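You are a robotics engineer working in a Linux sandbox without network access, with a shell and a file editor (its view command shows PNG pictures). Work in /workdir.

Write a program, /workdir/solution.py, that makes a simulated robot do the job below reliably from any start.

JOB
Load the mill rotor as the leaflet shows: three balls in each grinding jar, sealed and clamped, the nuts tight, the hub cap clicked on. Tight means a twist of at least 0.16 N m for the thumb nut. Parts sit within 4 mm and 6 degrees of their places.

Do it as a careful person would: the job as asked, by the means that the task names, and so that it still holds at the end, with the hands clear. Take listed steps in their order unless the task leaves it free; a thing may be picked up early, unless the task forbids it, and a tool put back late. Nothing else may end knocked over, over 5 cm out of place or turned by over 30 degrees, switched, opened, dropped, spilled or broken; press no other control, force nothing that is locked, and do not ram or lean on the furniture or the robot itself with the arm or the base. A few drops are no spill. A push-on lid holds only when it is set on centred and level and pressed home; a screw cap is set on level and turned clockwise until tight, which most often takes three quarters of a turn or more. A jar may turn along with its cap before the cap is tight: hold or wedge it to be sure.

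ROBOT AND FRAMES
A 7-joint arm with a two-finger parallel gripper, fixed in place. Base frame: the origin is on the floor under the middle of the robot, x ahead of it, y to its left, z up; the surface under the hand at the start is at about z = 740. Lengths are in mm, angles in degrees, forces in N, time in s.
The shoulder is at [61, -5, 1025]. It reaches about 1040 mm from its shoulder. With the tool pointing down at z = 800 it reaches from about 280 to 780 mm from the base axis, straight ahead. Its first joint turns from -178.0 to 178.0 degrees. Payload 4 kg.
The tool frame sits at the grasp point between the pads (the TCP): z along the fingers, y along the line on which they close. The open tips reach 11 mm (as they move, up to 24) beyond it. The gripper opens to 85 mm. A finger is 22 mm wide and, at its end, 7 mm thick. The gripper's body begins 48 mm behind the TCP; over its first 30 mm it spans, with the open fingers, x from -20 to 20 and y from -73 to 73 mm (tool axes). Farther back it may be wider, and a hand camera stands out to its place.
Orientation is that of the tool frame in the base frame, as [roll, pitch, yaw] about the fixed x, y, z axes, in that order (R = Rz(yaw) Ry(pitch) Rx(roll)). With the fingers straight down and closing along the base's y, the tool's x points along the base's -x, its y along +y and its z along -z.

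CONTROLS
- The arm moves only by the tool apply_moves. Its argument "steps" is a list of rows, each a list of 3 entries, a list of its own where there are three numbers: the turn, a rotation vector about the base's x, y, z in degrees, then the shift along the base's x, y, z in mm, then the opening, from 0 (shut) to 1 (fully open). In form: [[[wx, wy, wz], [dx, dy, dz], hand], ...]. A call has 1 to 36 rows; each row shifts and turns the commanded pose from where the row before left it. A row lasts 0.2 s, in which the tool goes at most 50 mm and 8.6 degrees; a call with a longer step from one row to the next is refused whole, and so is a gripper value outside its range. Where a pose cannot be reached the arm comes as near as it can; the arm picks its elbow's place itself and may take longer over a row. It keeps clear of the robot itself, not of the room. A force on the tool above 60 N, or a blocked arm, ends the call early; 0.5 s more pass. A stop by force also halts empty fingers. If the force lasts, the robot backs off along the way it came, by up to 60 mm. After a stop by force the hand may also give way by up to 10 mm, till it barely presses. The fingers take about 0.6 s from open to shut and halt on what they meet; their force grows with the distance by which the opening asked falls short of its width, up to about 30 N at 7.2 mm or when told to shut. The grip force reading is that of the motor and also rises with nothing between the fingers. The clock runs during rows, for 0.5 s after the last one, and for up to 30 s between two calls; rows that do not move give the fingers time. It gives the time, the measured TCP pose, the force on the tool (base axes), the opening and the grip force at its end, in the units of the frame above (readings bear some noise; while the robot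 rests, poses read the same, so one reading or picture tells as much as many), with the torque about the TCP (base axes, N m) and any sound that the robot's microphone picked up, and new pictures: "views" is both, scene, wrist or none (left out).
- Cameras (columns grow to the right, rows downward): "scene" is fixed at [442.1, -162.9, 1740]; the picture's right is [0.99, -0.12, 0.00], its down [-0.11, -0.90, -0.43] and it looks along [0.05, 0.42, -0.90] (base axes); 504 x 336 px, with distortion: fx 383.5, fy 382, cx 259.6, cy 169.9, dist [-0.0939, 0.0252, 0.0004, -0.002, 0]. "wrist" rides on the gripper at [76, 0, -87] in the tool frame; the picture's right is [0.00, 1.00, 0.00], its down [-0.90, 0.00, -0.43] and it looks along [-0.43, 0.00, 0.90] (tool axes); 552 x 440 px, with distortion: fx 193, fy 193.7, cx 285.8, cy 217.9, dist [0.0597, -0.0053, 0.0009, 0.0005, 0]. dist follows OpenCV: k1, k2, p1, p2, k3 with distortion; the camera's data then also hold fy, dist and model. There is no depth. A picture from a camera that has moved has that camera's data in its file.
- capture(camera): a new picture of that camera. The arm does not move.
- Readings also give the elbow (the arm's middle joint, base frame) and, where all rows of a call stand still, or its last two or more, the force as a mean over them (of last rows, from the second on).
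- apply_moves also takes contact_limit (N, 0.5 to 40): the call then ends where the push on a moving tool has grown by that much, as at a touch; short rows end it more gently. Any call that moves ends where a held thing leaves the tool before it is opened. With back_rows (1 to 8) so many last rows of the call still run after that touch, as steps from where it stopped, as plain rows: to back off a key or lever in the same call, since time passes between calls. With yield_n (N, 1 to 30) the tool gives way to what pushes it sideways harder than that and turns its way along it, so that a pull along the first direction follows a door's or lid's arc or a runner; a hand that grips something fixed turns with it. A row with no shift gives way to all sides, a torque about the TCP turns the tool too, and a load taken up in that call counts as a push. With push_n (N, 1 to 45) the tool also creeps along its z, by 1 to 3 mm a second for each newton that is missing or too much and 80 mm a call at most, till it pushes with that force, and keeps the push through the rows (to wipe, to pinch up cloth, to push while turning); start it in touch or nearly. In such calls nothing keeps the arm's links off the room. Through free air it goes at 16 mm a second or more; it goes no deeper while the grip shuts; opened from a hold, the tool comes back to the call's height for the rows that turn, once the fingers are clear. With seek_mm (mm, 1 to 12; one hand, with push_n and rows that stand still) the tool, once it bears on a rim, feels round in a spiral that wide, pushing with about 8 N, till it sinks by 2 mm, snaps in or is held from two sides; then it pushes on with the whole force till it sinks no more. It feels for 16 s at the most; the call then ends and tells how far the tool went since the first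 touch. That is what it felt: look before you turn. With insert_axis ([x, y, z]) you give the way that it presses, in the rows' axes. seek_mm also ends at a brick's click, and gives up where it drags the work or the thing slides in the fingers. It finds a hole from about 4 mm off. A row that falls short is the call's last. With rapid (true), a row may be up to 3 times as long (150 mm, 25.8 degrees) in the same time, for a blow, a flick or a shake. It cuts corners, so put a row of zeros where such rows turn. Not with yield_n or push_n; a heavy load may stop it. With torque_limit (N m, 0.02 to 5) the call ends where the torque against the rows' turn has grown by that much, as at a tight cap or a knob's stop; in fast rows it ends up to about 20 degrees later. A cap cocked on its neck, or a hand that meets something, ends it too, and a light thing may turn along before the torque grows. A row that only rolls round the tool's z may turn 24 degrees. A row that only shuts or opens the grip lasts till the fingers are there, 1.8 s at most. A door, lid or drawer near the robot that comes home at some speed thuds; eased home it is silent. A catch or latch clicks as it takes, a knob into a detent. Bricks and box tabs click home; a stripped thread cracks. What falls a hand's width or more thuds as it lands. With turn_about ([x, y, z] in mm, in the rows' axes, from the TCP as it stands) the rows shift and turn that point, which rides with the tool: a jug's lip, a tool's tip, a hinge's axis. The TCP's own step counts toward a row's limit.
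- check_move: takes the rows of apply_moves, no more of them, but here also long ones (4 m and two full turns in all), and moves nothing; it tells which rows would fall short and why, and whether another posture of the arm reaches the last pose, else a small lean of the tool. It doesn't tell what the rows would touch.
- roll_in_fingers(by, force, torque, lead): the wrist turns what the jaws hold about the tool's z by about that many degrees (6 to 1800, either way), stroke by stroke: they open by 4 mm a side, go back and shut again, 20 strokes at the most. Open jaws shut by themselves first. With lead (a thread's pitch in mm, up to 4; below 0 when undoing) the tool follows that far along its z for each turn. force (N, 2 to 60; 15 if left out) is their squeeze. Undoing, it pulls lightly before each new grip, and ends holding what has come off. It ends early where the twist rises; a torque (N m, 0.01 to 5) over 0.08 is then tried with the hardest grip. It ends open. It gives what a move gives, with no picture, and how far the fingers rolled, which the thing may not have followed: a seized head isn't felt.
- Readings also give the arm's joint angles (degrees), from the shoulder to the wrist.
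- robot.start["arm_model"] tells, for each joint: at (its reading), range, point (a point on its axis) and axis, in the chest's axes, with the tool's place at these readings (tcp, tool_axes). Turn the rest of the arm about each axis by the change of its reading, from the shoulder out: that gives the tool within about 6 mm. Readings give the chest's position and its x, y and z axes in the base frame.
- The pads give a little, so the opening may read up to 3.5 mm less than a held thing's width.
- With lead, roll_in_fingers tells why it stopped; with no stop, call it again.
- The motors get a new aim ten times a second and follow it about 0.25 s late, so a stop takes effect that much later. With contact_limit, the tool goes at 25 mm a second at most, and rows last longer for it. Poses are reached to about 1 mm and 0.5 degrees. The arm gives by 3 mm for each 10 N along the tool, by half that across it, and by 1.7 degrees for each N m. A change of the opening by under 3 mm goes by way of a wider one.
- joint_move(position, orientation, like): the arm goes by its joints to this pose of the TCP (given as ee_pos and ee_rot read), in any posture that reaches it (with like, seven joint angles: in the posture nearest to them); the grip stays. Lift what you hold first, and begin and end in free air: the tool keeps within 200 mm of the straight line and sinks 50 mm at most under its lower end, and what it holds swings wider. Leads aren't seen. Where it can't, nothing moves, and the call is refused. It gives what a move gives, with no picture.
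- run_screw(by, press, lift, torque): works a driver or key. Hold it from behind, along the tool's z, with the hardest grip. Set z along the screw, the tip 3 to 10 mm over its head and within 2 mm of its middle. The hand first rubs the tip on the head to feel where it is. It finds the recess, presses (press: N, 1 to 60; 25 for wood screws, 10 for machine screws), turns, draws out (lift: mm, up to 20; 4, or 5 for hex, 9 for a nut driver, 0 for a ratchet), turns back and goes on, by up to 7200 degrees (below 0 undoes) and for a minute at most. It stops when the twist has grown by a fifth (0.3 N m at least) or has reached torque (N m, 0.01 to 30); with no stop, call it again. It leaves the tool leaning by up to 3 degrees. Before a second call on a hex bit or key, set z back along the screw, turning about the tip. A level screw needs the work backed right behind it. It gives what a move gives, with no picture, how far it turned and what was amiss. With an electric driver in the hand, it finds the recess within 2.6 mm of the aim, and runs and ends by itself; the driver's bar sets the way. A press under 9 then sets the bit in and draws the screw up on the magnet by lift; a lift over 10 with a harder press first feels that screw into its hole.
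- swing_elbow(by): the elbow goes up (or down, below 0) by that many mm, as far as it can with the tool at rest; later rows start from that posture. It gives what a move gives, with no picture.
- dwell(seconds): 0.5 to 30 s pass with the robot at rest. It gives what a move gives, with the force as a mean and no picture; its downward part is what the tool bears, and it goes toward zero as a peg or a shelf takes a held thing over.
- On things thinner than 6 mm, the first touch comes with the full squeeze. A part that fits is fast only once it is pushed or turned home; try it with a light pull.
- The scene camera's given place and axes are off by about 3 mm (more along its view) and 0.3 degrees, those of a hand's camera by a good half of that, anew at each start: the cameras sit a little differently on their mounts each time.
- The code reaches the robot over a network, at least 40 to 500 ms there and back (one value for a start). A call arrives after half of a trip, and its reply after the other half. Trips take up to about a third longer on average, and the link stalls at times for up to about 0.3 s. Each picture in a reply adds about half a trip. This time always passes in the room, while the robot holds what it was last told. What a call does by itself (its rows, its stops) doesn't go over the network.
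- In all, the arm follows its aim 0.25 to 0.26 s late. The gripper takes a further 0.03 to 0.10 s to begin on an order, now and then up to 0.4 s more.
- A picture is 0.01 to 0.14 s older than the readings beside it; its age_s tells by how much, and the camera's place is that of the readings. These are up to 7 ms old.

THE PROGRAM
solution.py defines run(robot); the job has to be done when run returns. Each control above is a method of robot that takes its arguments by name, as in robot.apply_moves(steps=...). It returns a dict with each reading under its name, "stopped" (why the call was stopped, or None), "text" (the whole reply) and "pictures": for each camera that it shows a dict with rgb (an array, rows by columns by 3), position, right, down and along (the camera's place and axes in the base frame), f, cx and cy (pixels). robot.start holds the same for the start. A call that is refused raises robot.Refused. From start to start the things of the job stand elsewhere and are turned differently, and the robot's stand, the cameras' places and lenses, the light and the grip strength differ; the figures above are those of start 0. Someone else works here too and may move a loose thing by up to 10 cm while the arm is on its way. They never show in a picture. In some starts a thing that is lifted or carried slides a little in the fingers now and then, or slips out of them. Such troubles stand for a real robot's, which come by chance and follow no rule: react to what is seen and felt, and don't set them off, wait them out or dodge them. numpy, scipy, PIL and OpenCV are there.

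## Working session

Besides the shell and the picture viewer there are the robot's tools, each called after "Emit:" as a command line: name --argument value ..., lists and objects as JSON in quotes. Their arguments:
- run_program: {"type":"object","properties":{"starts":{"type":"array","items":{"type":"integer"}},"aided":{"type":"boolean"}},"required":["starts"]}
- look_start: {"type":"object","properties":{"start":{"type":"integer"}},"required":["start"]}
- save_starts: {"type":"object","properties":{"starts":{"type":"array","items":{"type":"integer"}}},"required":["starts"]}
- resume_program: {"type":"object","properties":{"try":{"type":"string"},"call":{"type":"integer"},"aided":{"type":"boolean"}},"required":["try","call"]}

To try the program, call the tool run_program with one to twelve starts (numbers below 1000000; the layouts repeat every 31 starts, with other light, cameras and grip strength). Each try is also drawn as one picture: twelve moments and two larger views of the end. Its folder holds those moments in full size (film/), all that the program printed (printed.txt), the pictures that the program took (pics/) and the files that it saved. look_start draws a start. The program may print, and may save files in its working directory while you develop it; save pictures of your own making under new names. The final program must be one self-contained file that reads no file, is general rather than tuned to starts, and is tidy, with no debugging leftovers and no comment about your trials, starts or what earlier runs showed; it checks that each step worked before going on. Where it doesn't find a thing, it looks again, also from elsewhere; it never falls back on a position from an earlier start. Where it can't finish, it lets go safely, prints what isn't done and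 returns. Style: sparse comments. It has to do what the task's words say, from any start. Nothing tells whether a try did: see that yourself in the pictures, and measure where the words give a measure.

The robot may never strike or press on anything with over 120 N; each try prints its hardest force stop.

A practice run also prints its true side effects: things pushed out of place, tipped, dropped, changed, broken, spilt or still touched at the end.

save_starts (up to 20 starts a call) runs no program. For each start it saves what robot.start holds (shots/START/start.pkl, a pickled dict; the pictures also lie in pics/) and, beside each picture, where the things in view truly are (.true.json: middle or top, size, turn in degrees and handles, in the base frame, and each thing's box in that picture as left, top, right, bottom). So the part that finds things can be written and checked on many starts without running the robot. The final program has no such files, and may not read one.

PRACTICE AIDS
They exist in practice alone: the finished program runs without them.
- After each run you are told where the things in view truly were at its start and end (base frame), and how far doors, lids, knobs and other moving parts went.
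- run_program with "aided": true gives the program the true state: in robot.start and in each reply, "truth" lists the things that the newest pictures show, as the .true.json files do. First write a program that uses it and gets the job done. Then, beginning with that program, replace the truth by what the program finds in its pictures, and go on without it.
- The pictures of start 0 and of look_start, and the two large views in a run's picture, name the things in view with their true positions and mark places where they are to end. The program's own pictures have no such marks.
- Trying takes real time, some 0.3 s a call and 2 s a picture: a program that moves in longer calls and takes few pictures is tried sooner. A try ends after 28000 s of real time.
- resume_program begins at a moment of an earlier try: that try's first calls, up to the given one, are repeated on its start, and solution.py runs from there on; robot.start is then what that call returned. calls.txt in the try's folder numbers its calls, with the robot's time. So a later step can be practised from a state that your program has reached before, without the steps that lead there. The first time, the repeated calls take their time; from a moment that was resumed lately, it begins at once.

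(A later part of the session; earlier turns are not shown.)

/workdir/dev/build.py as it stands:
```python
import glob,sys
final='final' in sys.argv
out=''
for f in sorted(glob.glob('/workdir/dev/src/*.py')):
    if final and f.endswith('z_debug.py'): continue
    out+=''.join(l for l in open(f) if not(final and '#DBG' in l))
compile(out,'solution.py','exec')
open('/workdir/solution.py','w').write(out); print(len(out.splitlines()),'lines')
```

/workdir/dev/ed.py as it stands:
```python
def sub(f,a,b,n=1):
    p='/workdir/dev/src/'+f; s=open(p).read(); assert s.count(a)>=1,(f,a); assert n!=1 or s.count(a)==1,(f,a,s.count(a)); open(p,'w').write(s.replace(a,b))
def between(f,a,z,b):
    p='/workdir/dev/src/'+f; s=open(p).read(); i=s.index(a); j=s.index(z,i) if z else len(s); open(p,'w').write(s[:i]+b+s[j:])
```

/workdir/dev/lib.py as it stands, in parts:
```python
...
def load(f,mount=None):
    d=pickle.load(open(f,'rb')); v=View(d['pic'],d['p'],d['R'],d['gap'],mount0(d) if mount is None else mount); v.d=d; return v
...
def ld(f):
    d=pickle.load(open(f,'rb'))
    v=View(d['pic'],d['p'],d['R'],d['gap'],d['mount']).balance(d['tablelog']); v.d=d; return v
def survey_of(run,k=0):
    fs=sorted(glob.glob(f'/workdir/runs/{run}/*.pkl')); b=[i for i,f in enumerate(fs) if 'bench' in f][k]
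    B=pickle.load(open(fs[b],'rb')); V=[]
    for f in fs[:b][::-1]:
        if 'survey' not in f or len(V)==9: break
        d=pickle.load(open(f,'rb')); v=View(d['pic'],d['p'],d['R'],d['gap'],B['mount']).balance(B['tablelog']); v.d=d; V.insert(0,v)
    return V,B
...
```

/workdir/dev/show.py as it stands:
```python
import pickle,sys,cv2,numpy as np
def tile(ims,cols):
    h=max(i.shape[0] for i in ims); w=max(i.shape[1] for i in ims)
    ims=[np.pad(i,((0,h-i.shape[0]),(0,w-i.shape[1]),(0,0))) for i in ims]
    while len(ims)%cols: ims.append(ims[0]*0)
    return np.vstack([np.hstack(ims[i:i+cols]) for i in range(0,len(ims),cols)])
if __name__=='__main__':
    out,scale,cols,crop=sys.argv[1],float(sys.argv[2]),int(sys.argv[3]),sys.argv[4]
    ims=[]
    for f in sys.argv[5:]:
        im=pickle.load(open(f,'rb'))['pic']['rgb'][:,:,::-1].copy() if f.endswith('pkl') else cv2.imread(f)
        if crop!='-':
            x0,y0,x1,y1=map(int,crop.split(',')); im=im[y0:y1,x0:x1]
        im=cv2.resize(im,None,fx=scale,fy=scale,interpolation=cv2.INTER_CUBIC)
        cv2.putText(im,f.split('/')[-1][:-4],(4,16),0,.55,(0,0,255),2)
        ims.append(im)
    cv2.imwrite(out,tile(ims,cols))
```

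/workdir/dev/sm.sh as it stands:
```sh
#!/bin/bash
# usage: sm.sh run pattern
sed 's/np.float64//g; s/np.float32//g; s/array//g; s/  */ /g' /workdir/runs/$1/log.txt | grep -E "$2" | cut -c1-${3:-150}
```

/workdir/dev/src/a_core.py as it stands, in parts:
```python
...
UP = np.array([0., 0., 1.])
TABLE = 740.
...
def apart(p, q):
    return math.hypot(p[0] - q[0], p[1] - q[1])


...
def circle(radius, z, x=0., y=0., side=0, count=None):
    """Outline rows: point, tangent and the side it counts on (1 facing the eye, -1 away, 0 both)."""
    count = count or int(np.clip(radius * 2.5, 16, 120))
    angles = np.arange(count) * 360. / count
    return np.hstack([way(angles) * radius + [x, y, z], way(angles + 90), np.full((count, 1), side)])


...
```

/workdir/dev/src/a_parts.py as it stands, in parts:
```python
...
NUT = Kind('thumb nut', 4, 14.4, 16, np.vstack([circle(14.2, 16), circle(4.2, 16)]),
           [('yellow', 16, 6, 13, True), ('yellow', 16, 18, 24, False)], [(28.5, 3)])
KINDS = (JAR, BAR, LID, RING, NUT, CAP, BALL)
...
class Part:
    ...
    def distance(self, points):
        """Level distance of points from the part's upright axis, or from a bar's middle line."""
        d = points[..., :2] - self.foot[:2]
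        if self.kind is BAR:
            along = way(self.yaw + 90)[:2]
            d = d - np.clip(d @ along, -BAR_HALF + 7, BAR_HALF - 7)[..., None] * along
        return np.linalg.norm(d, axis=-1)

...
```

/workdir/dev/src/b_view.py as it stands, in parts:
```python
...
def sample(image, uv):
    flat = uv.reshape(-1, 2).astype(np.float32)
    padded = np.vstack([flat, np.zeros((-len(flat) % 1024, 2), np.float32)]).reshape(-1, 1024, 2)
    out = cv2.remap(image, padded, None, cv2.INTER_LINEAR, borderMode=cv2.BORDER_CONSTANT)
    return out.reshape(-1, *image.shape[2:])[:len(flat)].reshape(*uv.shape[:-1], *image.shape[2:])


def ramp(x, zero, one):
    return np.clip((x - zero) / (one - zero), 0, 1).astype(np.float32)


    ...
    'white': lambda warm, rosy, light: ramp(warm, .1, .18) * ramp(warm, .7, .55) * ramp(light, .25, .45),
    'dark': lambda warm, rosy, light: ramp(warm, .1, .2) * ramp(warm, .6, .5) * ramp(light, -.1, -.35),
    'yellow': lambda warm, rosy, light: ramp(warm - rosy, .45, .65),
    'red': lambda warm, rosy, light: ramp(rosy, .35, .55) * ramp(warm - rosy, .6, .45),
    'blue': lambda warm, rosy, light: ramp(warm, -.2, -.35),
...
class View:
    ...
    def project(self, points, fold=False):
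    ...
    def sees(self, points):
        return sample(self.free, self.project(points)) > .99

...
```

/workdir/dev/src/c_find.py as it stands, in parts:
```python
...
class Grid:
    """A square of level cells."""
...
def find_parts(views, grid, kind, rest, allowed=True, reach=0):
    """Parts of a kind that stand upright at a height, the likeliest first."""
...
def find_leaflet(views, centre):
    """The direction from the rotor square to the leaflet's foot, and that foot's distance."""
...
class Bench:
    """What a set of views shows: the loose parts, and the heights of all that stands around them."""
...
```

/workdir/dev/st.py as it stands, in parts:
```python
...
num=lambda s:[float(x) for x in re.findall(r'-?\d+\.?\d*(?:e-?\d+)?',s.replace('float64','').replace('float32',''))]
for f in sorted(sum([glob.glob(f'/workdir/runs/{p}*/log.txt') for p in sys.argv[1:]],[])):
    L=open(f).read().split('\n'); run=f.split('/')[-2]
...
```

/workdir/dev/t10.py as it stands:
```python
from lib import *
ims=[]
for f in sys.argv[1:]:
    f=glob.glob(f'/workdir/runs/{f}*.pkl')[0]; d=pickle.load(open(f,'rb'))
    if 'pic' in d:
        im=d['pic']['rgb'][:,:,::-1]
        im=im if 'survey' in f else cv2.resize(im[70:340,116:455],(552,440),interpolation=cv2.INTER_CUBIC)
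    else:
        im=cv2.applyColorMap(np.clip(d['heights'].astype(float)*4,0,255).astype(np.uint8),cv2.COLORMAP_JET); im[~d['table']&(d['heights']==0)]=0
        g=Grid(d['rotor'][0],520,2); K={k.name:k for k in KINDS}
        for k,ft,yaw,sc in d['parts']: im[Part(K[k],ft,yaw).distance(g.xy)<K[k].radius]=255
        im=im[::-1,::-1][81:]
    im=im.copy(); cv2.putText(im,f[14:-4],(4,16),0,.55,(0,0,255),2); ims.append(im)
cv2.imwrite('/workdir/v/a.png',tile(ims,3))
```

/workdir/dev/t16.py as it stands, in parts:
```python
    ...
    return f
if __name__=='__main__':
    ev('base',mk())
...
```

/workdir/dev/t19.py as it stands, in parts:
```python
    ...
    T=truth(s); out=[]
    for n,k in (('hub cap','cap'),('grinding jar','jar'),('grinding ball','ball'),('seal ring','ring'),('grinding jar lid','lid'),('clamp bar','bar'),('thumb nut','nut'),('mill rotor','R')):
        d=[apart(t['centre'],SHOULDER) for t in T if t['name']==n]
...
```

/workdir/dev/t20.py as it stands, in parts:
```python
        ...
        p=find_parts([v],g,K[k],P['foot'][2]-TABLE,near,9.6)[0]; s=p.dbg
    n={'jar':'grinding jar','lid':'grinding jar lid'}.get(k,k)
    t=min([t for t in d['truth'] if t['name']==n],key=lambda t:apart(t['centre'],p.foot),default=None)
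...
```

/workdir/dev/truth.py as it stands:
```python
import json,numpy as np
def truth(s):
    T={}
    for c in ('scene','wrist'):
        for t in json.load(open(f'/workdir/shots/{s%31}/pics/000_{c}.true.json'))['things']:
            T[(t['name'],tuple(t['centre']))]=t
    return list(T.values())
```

View /workdir/v/a.png

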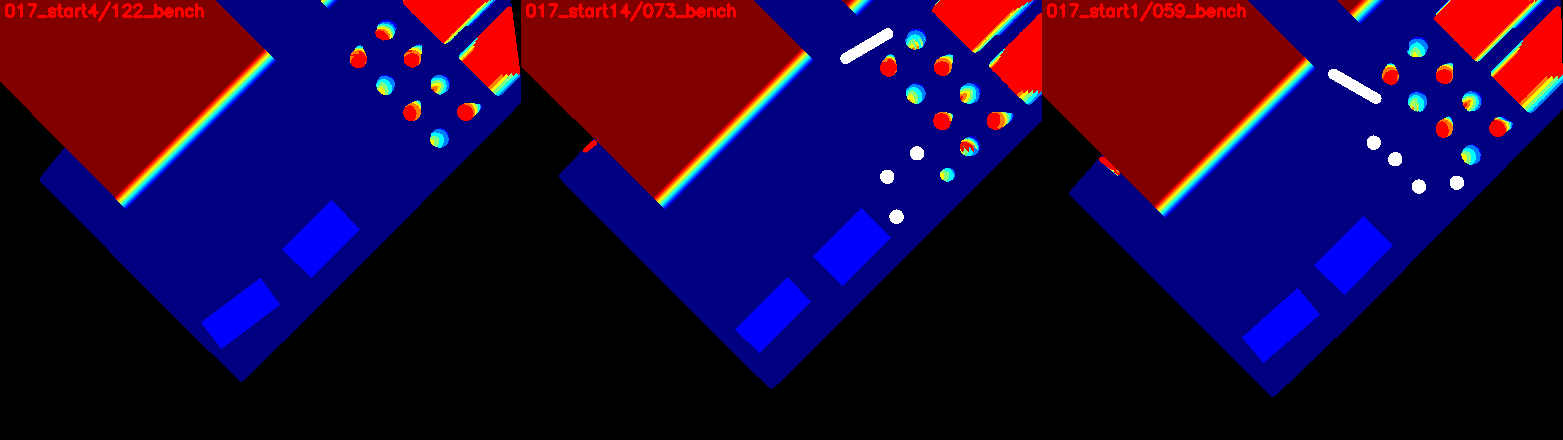

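```bash
cd /workdir/dev; cat > t23.py <<'E'
from lib import *
import collections
from multiprocessing import Pool
cv2.setNumThreads(1)
N={'jar':'grinding jar','lid':'grinding jar lid','ball':'grinding ball'}
def one(a):
    run,k=a
    V,B=survey_of(run,k); c=B['rotor'][0]
    b=Bench(V,c,find_leaflet(V[:3],c),{k.name:k.count for k in KINDS},[])
    T={(t['name'],tuple(t['centre'])) for v in V for t in v.d['truth'] or []}
    out=[]
    for kind in KINDS:
        TT=[np.array(t) for n,t in T if n==N.get(kind.name,kind.name) and apart(t,c)>100]
        F=b.dbg[kind.name]; used=set()
        for t in TT:
            m=[p for p in F if apart(p.foot,t)<7]; used|={id(p) for p in m}
            out.append((kind.name,True,m[0].score if m else 0,run,k,t,getattr(m[0],'dbg','') if m else '',apart(m[0].foot,t) if m else 0))
        out+=[(kind.name,False,p.score,run,k,p.foot.round(),getattr(p,'dbg',''),0) for p in F if id(p) not in used and all(q.kind is kind or q.score<.4 or q.distance(p.foot)>.7*(q.kind.radius+kind.radius) for q in b.parts)]
    return out
if __name__=='__main__':
    jobs=[(os.path.basename(r),0) for p in sys.argv[1:] for r in sorted(glob.glob(f'/workdir/runs/{p}*'))]
    R=sum(Pool(2).map(one,jobs),[])
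    for kind in KINDS:
        t=sorted([r for r in R if r[0]==kind.name and r[1]],key=lambda r:r[2]); f=sorted([r for r in R if r[0]==kind.name and not r[1]],key=lambda r:-r[2])
        print(kind.name,len(t),'max err',round(max(r[7] for r in t),1))
        for r in t[:3]+f[:2]: print('   ','T' if r[1] else 'F',round(float(r[2]),2),r[3],r[5],str(r[6]).replace('np.float64',''))
E
time python3 t23.py 015 016 017
```

```text
jar 36 max err 0.8
    T 0.38 017_start9 [375. 206. 767.] ((0.56), 0.47, 1)
    T 0.41 016_start22 [623. 438. 767.] ((0.49), 0.71, 3)
    T 0.41 015_start7 [548. 396. 767.] ((0.46), 0.81, 4)
    F 0.3 017_start5 [ 194. -294.  740.] ((0.4), 0.56, 1)
    F 0.29 015_start3 [647. -90. 740.] ((0.38), 0.56, 1)
clamp bar 36 max err 1.2
    T 0.62 015_start7 [869.  97. 746.] ((0.66), 0.9, 4)
    T 0.64 017_start11 [819. -32. 746.] ((0.8), 0.64, 4)
    T 0.66 016_start24 [819. 118. 746.] ((0.75), 0.78, 4)
    F 0.28 017_start14 [300. 153. 740.] ((0.39), 0.53, 1)
    F 0.27 016_start0 [256. 197. 740.] ((0.38), 0.5, 1)
lid 36 max err 1.3
    T 0.42 017_start6 [568. 552. 751.] ((0.53), 0.63, 3)
    T 0.46 017_start4 [455. 604. 751.] ((0.64), 0.51, 3)
    T 0.62 016_start22 [493. 292. 751.] ((0.68), 0.82, 2)
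    F 0.23 017_start27 [ 425. -173.  740.] ((0.36), 0.41, 1)
    F 0.21 017_start27 [ 492. -185.  740.] ((0.36), 0.35, 1)
seal ring 36 max err 1.1
    T 0.39 017_start27 [369. 349. 758.] ((0.4), 0.95, 3)
    T 0.49 017_start27 [387. 429. 758.] ((0.5), 0.95, 3)
    T 0.5 015_start7 [446. 264. 758.] ((0.51), 0.94, 4)
    F 0.12 017_start14 [422. 221. 756.] ((0.22), 0.28, 4)
    F 0.12 016_start0 [361. 280. 756.] ((0.22), 0.29, 4)
thumb nut 32 max err 0.9
    T 0.74 017_start10 [431. 237. 748.] ((0.93), 0.63, 4)
    T 0.77 017_start13 [626.  12. 748.] ((0.92), 0.71, 4)
    T 0.78 015_start7 [690. -47. 748.] ((0.79), 0.97, 4)
    F 0.99 017_start4 [597.  60. 740.] ((1.0), 0.98, 2)
    F 0.98 017_start8 [711.  37. 740.] ((1.0), 0.97, 4)
hub cap 18 max err 0.9
    T 0.45 016_start0 [536.  -2. 749.] ((0.47), 0.94, 2)
    T 0.55 017_start9 [598. -12. 749.] ((0.56), 0.95, 3)
    T 0.6 017_start14 [517. -20. 749.] ((0.62), 0.94, 3)
ball 108 max err 2.0
    T 0.39 017_start11 [ 631. -107.  748.] 
    T 0.4 017_start27 [375. 209. 756.] 
    T 0.4 017_start14 [437.  55. 748.] 
    F 0.22 016_start0 [415. 237. 740.] 
    F 0.21 017_start8 [438. 295. 740.] 
real	1m38.925s
user	3m9.743s
sys	0m5.003s
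```

```bash
cd /workdir/dev; for r in ../runs/01[567]*; do r=$(basename $r); echo $r $(./sm.sh $r "^ thumb" 200 | head -1 | sed 's/ 740.//g; s/thumb nut//'); done; ./sm.sh 017_start14 "^ thumb" 200;  python3 t10.py 017_start14/066 017_start14/069 017_start14/070 017_start14/071 017_start14/072 017_start14/068
```

```text
015_start3 0.96[466. 42.] 0.96[811. 245.] 0.95[516. 81.] 0.93[572. 39.] 0.28[ 746. -181.]
015_start7 0.87[598. 33.] 0.85[664. 14.] 0.79[690. -47.] 0.79[622. -31.] 0.13[907. -65.]
016_start0 0.97[668. 29.] 0.94[723. 182.] 0.91[571. 54.] 0.86[642. 93.] 0.18[ 730. -168.]
016_start12 0.97[698. 1.] 0.95[784. 23.] 0.94[687. -78.] 0.88[747. -94.] 0.17[ 836. -205.]
016_start22 0.96[924. 67.] 0.95[ 682. -157.] 0.95[ 739. -133.] 0.93[659. -75.] 0.17[ 836. -274.]
016_start24 0.93[825. 219.] 0.91[686. 57.] 0.87[731. 179.] 0.86[928. 205.] 0.17[695. 686.]
017_start1 0.96[735. 109.] 0.95[680. 61.] 0.93[688. -15.] 0.92[768. 152.] 0.17[802. -99.]
017_start10 0.96[670. 72.] 0.92[739. 41.] 0.81[744. 112.] 0.74[431. 237.] 0.20[ 765. -134.]
017_start11 0.97[676. -47.] 0.97[750. 6.] 0.96[ 712. -119.] 0.74[563. -83.] 0.23[ 800. -240.]
017_start13 0.97[833. 64.] 0.91[467. -10.] 0.89[512. -38.] 0.77[626. 12.] 0.15[762. -66.]
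017_start14 0.98[731. -80.] 0.97[684. -21.] 0.96[604. -39.] 0.21[ 800. -241.] 0.15[ 800. -128.]
017_start2 0.98[767. -63.] 0.97[651. -7.] 0.94[972. 71.] 0.82[546. -56.] 0.17[ 801. -240.]
017_start27 0.89[470. -45.] 0.88[315. -35.] 0.85[735. -53.] 0.84[379. 74.] 0.24[ 347. -185.]
017_start4 0.99[597. 60.] 0.98[706. 68.] 0.95[642. 125.] 0.94[771. 297.] 0.17[764. 49.]
017_start5 0.98[ 353. -266.] 0.95[ 313. -224.] 0.95[ 322. -132.] 0.91[ 464. -456.] 0.19[ 401. -408.]
017_start6 0.94[664. -13.] 0.94[599. -48.] 0.93[732. -40.] 0.90[832. 53.] 0.18[ 901. -304.]
017_start8 0.99[711. 37.] 0.98[615. 35.] 0.97[720. 135.] 0.89[764. 86.] 0.16[764. -21.]
017_start9 0.98[652. -24.] 0.98[679. 37.] 0.74[790. 25.] 0.60[504. 60.] 0.20[ 801. -170.]
 thumb nut 0.98[731. -80. 740.] 0.97[684. -21. 740.] 0.96[604. -39. 740.] 0.21[ 800. -241. 740.] 0.15[ 800. -128. 740.] 
 thumb nut 0.98[731. -80. 740.] 0.98[684. -21. 740.] 0.97[605. -39. 740.] 0.54[ 687. -137. 740.] 0.17[ 801. -241. 740.] 
 thumb nut 0.97[684. -21. 740.] 0.97[731. -81. 740.] 0.97[604. -39. 740.] 0.19[ 800. -242. 740.] 0.16[733. 575. 740.] 
 thumb nut 0.96[604. -39. 740.] 0.93[731. -81. 740.] 0.92[684. -21. 740.] 0.16[733. 576. 740.] 0.16[ 799. -127. 740.] 
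```

View /workdir/v/a.png

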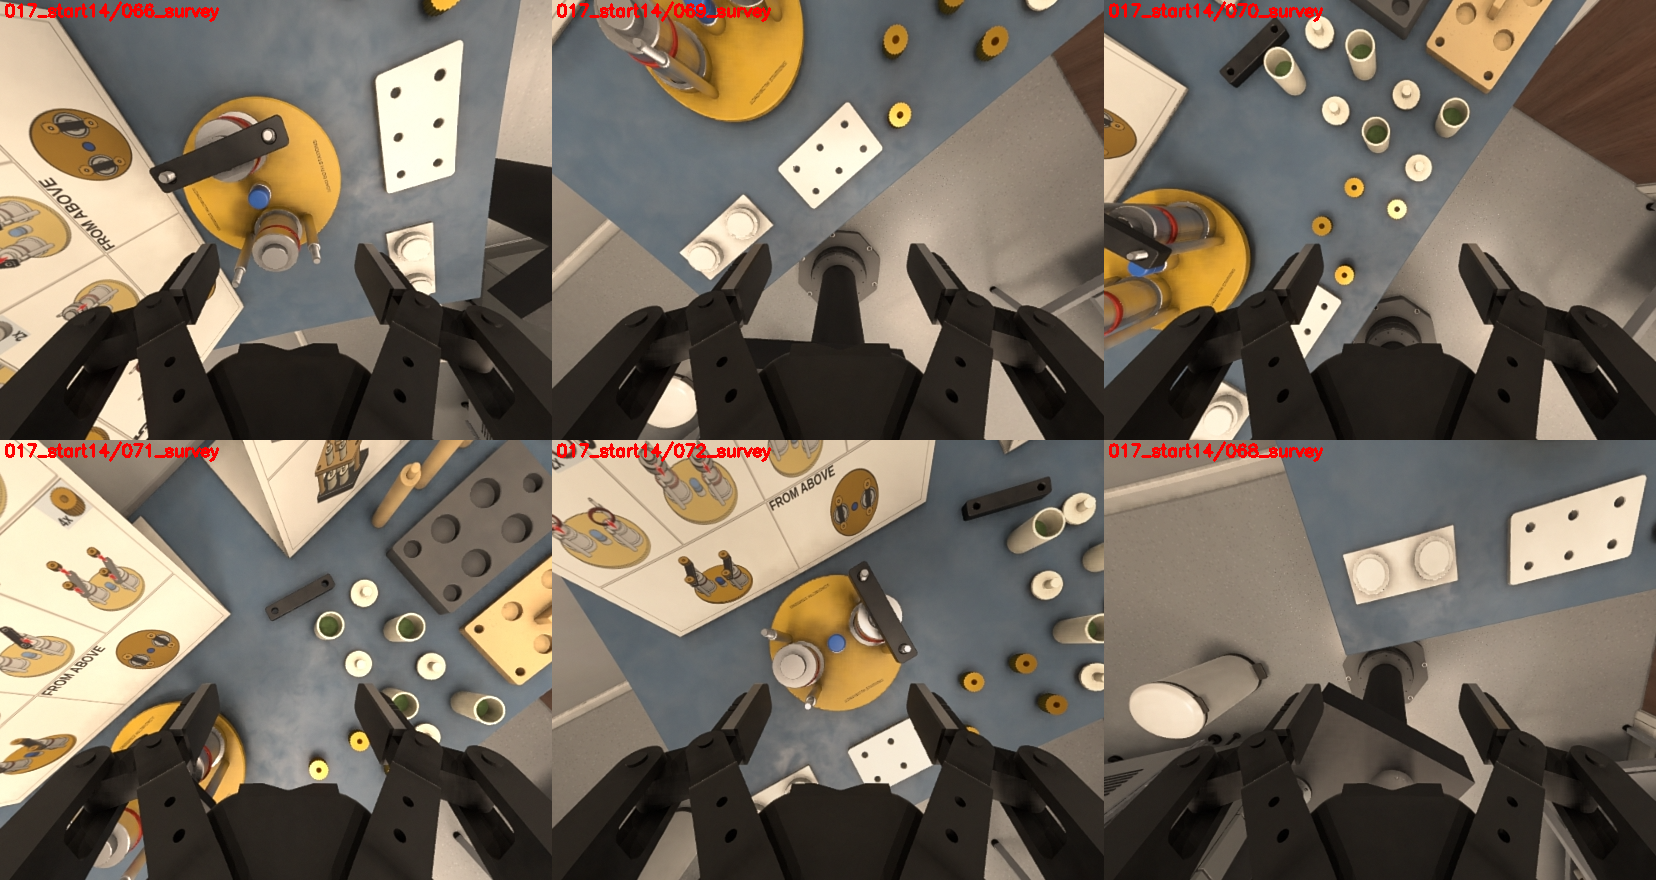

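```bash
cd /workdir/dev; cat > t24.py <<'E'
from lib import *
def show(v,c,r,tag):
    P=circle(r,0)[:,:3]+c
    if v.sees(P).mean()>.8:
        col=np.median(sample(v.colours,v.project(P)),0); rgb=np.median(sample(v.rgb,v.project(P)),0)
        return (round(float(col[0]-col[1]),2),col[:3],rgb.round(),tag)
V,B=survey_of('017_start14',0)
for v in V:
    print(show(v,np.array([687,-137,756.]),9,'nut'),show(v,np.array([800,-128,750.]),11,'crucible'))
R=[];Bq=[]
for f in glob.glob('/workdir/runs/01[567]*/*hover.pkl'):
    d=pickle.load(open(f,'rb')); P=d['part']
    if P['kind']=='thumb nut': R.append(show(ld(f),P['foot']+16*UP,9,f[14:]))
    if P['kind']=='clamp bar': Bq.append(show(ld(f),P['foot']+12*UP,6,f[14:]))
for r in sorted(filter(None,R),key=lambda r:r[0])[:6]: print(r)
for r in sorted(filter(None,Bq),key=lambda r:-r[1][2])[:6]: print(r)
E
python3 t24.py
```

```text
(1.13, array([1.52, 0.39, 0.12], dtype=float32), array([156., 108.,  32.], dtype=float32), 'nut') (0.23, array([0.39, 0.16, 0.16], dtype=float32), array([128., 112.,  90.], dtype=float32), 'crucible')
None None
None None
None None
None None
(1.2, array([1.59, 0.38, 0.14], dtype=float32), array([163., 114.,  31.], dtype=float32), 'nut') None
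(0.36, array([0.44, 0.07, 0.88], dtype=float32), array([250., 241., 169.], dtype=float32), 'nut') (0.57, array([ 0.53, -0.04, -0.26], dtype=float32), array([66., 73., 39.], dtype=float32), 'crucible')
None None
(1.17, array([1.59, 0.42, 0.04], dtype=float32), array([162., 108.,  30.], dtype=float32), 'nut') (0.23, array([0.39, 0.16, 0.19], dtype=float32), array([144., 127., 102.], dtype=float32), 'crucible')
(0.22, array([0.3 , 0.08, 0.67], dtype=float32), array([255., 255., 254.], dtype=float32), '017_start11/134_hover.pkl')
(0.26, array([0.35, 0.08, 0.78], dtype=float32), array([255., 255., 208.], dtype=float32), '017_start11/110_hover.pkl')
(0.27, array([0.39, 0.12, 0.81], dtype=float32), array([255., 255., 214.], dtype=float32), '017_start1/102_hover.pkl')
(0.46, array([0.61, 0.15, 0.84], dtype=float32), array([255., 255., 179.], dtype=float32), '016_start0/061_hover.pkl')
(1.08, array([1.42, 0.35, 0.51], dtype=float32), array([251., 208.,  76.], dtype=float32), '016_start12/104_hover.pkl')
(1.13, array([1.49, 0.36, 0.5 ], dtype=float32), array([229., 187.,  64.], dtype=float32), '016_start12/118_hover.pkl')
(0.14, array([ 0.3 ,  0.16, -0.13], dtype=float32), array([84., 78., 72.], dtype=float32), '017_start6/057_hover.pkl')
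(0.14, array([ 0.3 ,  0.16, -0.15], dtype=float32), array([100.,  92.,  88.], dtype=float32), '017_start10/093_hover.pkl')
(0.14, array([ 0.3 ,  0.15, -0.15], dtype=float32), array([108.,  99.,  95.], dtype=float32), '017_start10/082_hover.pkl')
(0.14, array([ 0.3 ,  0.16, -0.16], dtype=float32), array([85., 75., 65.], dtype=float32), '017_start14/049_hover.pkl')
(0.14, array([ 0.3 ,  0.16, -0.19], dtype=float32), array([69., 66., 62.], dtype=float32), '017_start2/046_hover.pkl')
(0.14, array([ 0.29,  0.15, -0.21], dtype=float32), array([97., 99., 97.], dtype=float32), '017_start5/049_hover.pkl')
```

```bash
cd /workdir/dev; python3 - <<'E'
from ed import *
sub('b_view.py',"ramp(light, -.1, -.35),","ramp(light, .05, -.25),")
sub('b_view.py',"    'red': lambda","    'brass': lambda warm, rosy, light: np.maximum(ramp(warm - rosy, .45, .65), .5 * ramp(light, .52, .62)),\n    'red': lambda")
sub('a_parts.py',"[('yellow', 16, 6, 13, True), ('yellow', 16, 18, 24, False)]","[('brass', 16, 6, 13, True), ('brass', 16, 0, 2, False), ('brass', 16, 18, 24, False)]")
E
cat > t25.py <<'E'
from lib import *
import collections
from multiprocessing import Pool
cv2.setNumThreads(1)
K={k.name:k for k in KINDS}
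def one(f):
    v=ld(f); P=v.d['part']
    g=Grid(P['foot'],90,1.5); near=np.linalg.norm(g.xy-P['foot'][:2],axis=-1)<12
    F=find_parts([v],g,K[P['kind']],P['foot'][2]-TABLE,near,9.6)
    return (P['kind'],round(float(F[0].score),2),round(apart(F[0].foot,P['foot']),1),f[14:-10]) if F else (P['kind'],0,0,f[14:-10])
if __name__=='__main__':
    fs=[f for p in sys.argv[2:] for f in glob.glob(f'/workdir/runs/{p}*/*hover.pkl') if pickle.load(open(f,'rb'))['part']['kind'] in sys.argv[1]]
    R=Pool(2).map(one,fs)
    for k in K:
        r=[x[1:] for x in R if x[0]==k]
        if r: print(k,len(r),sorted(r)[:5],'\n    far',sorted(r,key=lambda x:-x[1])[:3])
E
python3 t25.py "thumb nut,clamp bar" 015 016 017
cat > t26.py <<'E'
from lib import *
from multiprocessing import Pool
cv2.setNumThreads(1)
def one(run):
    V,B=survey_of(run,0); c=B['rotor'][0]
    b=Bench(V,c,find_leaflet(V[:3],c),{k.name:k.count for k in KINDS},[])
    return run+' '+' | '.join(' '.join(f'{p.score:.2f}' for p in b.dbg[k.name][k.count-1:k.count+1]) for k in KINDS)
if __name__=='__main__':
    print([k.name for k in KINDS])
    print('\n'.join(Pool(2).map(one,[os.path.basename(r) for p in sys.argv[1:] for r in sorted(glob.glob(f'/workdir/runs/{p}*'))])))
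E
python3 t26.py 015 016 017
```

```text
clamp bar 45 [(0.5, 0.6, '017_start6/057'), (0.56, 0.5, '017_start10/071'), (0.56, 0.6, '017_start10/060'), (0.58, 0.3, '017_start4/046'), (0.58, 0.3, '017_start8/046')] 
    far [(0.7, 2.2, '017_start11/072'), (0.63, 1.3, '017_start1/083'), (0.69, 1.2, '016_start0/049')]
thumb nut 48 [(0, 0, '016_start0/052'), (0, 0, '016_start0/055'), (0, 0, '016_start0/058'), (0, 0, '016_start12/088'), (0, 0, '016_start12/091')] 
    far [(0.52, 0.6, '016_start0/061'), (0.69, 0.6, '017_start4/077'), (0.93, 0.6, '017_start2/082')]
['jar', 'clamp bar', 'lid', 'seal ring', 'thumb nut', 'hub cap', 'ball']
015_start3 0.50 0.29 | 0.69 0.18 | 0.83 0.17 | 0.62 0.11 | 0.15 0.15 | 0.76 | 0.61 0.20
015_start7 0.41 0.28 | 0.63 0.14 | 0.65 0.15 | 0.50 0.08 | 0.13 0.13 | 0.63 | 0.49 0.20
016_start0 0.54 0.27 | 0.76 0.23 | 0.84 0.18 | 0.56 0.12 | 0.20 0.13 | 0.45 | 0.56 0.22
016_start12 0.53 0.19 | 0.84 0.20 | 0.76 0.16 | 0.62 0.10 | 0.15 0.12 | 0.75 | 0.56 0.13
016_start22 0.41 0.15 | 0.76 0.24 | 0.62 0.24 | 0.53 0.10 | 0.13 0.12 | 0.63 | 0.56 0.14
016_start24 0.50 0.28 | 0.69 0.19 | 0.83 0.18 | 0.51 0.10 | 0.14 0.13 | 0.67 | 0.50 0.15
017_start1 0.46 0.26 | 0.79 0.17 | 0.73 0.19 | 0.60 0.11 | 0.13 0.12 | 0.73 | 0.58 0.18
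017_start10 0.50 0.22 | 0.79 0.23 | 0.63 0.17 | 0.50 0.10 | 0.13 0.13 | 0.64 | 0.43 0.15
017_start11 0.46 0.15 | 0.72 0.20 | 0.66 0.21 | 0.57 0.11 | 0.14 0.14 | 0.71 | 0.39 0.24
017_start13 0.42 0.27 | 0.74 0.17 | 0.76 0.20 | 0.54 0.10 | 0.18 0.16 | 0.79 | 0.54 0.17
017_start14 0.52 0.21 | 0.86 0.30 | 0.81 0.26 | 0.57 0.12 | 0.18 0.18 | 0.60 | 0.40 0.20
017_start2 0.54 0.18 | 0.84 0.24 | 0.75 0.22 | 0.67 0.11 | 0.16 0.15 | 0.67 | 0.58 0.17
017_start27 0.44 0.26 | 0.71 0.18 | 0.70 0.23 | 0.39 0.10 | 0.13 0.13 | 0.76 | 0.40 0.18
017_start4 0.57 0.25 | 0.86 0.14 | 0.46 0.20 | 0.66 0.09 | 0.14 0.13 | 0.79 | 0.62 0.18
017_start5 0.47 0.30 | 0.82 0.27 | 0.75 0.16 | 0.52 0.10 | 0.14 0.13 | 0.73 | 0.46 0.15
017_start6 0.48 0.18 | 0.83 0.21 | 0.42 0.18 | 0.55 0.10 | 0.14 0.14 | 0.69 | 0.49 0.18
017_start8 0.52 0.18 | 0.84 0.14 | 0.73 0.17 | 0.59 0.10 | 0.17 0.14 | 0.76 | 0.53 0.21
017_start9 0.38 0.17 | 0.84 0.14 | 0.76 0.16 | 0.55 0.11 | 0.16 0.16 | 0.55 | 0.62 0.17
```

```bash
cd /workdir/dev; python3 - <<'E'
from ed import *
sub('a_parts.py',"('brass', 16, 0, 2, False), ","")
E
python3 t25.py "thumb nut" 015 016 017; python3 t26.py 015 016 017 | cut -d'|' -f5 | tr '\n' ';'
```

```text
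thumb nut 48 [(0.62, 0.4, '017_start11/134'), (0.72, 0.3, '017_start1/102'), (0.75, 0.1, '017_start11/110'), (0.81, 0.6, '016_start0/061'), (0.9, 0.2, '017_start6/103')] 
    far [(1.0, 0.8, '016_start0/052'), (0.98, 0.7, '017_start27/068'), (0.92, 0.7, '017_start13/078')]
['jar', 'clamp bar', 'lid', 'seal ring', 'thumb nut', 'hub cap', 'ball']; 0.95 0.20 ; 0.78 0.18 ; 0.90 0.28 ; 0.89 0.28 ; 0.93 0.15 ; 0.86 0.23 ; 0.92 0.35 ; 0.81 0.19 ; 0.84 0.23 ; 0.82 0.28 ; 0.76 0.22 ; 0.88 0.18 ; 0.84 0.24 ; 0.94 0.24 ; 0.91 0.19 ; 0.90 0.21 ; 0.90 0.19 ; 0.76 0.24 ;
```

```bash
cd /workdir/dev; python3 build.py
```

```text
1339 lines
```

Emit:
run_program --starts '[10,14,15,16,17,18,19,20,21,23,25,26]' --aided true

```text
start 10: the simulator could not run this start; take another

start 14: the simulator could not run this start; take another

start 15: the simulator could not run this start; take another

start 16: the simulator could not run this start; take another

start 17: the simulator could not run this start; take another

start 18: the simulator could not run this start; take another

start 19: the simulator could not run this start; take another

start 20: the simulator could not run this start; take another

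start 21: the simulator could not run this start; take another

start 23: the simulator could not run this start; take another

start 25: the simulator could not run this start; take another

start 26: the simulator could not run this start; take another
```

```bash
cd /workdir; ls runs | tail -14; df -h /workdir /tmp | cat; du -sh runs; python3 -c "import solution; print('imports', solution.run)"; ls -la /workdir; free -m
```

```text
016_start22
016_start24
017_start1
017_start10
017_start11
017_start13
017_start14
017_start2
017_start27
017_start4
017_start5
017_start6
017_start8
017_start9
Filesystem      Size  Used Avail Use% Mounted on
/dev/vda        252G  3.4G   78G   5% /
/dev/vda        252G  3.4G   78G   5% /
1.8G	runs
imports <function run at 0x7fb311670c20>
total 100
drwxr-xr-x  8 agent agent  4096 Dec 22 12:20 .
drwxr-xr-x 22 root  root   4096 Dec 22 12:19 ..
drwxr-xr-x  3 agent agent  4096 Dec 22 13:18 dev
drwxr-xr-x  2 agent agent  4096 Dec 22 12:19 pics
drwxr-xr-x 36 agent agent  4096 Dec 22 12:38 runs
drwxr-xr-x 33 agent agent  4096 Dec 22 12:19 shots
-rw-r--r--  1 agent agent 67987 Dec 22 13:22 solution.py
drwxr-xr-x  3 agent agent  4096 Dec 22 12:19 start0
drwxr-xr-x  2 agent agent  4096 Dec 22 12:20 v
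               total        used        free      shared  buff/cache   available
Mem:            3984         389        3147          13         678        3595
Swap:              0           0           0
```

Emit:
run_program --starts '[15]' --aided true

```text
start 15: the program ran to its end; ended at 1005 s after 420 calls; force stops 0; side effects: none; picture: runs/019_start15/film.png
truly, at the start (base frame, mm): mill rotor middle [632.0, 215.0, 798.0], turned -46.0 degrees; grinding jar middle [562.0, 394.0, 767.0], turned 162.0 degrees; grinding ball middle [301.0, 207.0, 748.0], turned 169.0 degrees; grinding ball middle [534.0, 114.0, 756.0], turned 177.0 degrees; grinding ball middle [593.0, 42.0, 756.0], turned 74.0 degrees; seal ring middle [333.0, 273.0, 758.0], turned 67.0 degrees; grinding jar lid middle [478.0, 299.0, 751.0], turned 40.0 degrees; clamp bar middle [771.0, 136.0, 746.0], turned -46.0 degrees; grinding jar middle [449.0, 467.0, 767.0], turned 95.0 degrees; grinding ball middle [488.0, 20.0, 748.0], turned -74.0 degrees; grinding ball middle [427.0, 119.0, 748.0], turned -13.0 degrees; grinding ball middle [444.0, 42.0, 748.0], turned 143.0 degrees; seal ring middle [408.0, 241.0, 758.0], turned 67.0 degrees; grinding jar lid middle [417.0, 368.0, 751.0], turned 50.0 degrees; clamp bar middle [787.0, 71.0, 746.0], turned 129.0 degrees; hub cap middle [590.0, -69.0, 749.0], turned 29.0 degrees
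truly, at the end (base frame, mm): mill rotor middle [632.0, 216.0, 798.0], turned -46.0 degrees; grinding jar middle [672.0, 174.0, 791.0], turned 149.0 degrees; seal ring middle [592.0, 257.0, 810.0], turned 69.0 degrees; grinding jar lid middle [673.0, 175.0, 824.0], turned 40.0 degrees; clamp bar middle [593.0, 258.0, 841.0], turned -46.0 degrees; grinding jar middle [592.0, 257.0, 791.0], turned 60.0 degrees; seal ring middle [673.0, 174.0, 810.0], turned 68.0 degrees; grinding jar lid middle [593.0, 256.0, 824.0], turned 20.0 degrees; clamp bar middle [672.0, 174.0, 841.0], turned 134.0 degrees; hub cap middle [632.0, 216.0, 789.0], turned 27.0 degrees; thumb nut middle [703.0, 204.0, 856.0], turned -167.0 degrees; thumb nut middle [641.0, 144.0, 856.0], turned 88.0 degrees; thumb nut middle [561.0, 228.0, 856.0], turned -174.0 degrees; thumb nut middle [623.0, 287.0, 856.0], turned 88.0 degrees; leaflet middle [800.0, 379.0, 873.0], turned -45.0 degrees; ball rest middle [538.0, 80.0, 744.0], turned -46.0 degrees
The rotor is loaded.
```

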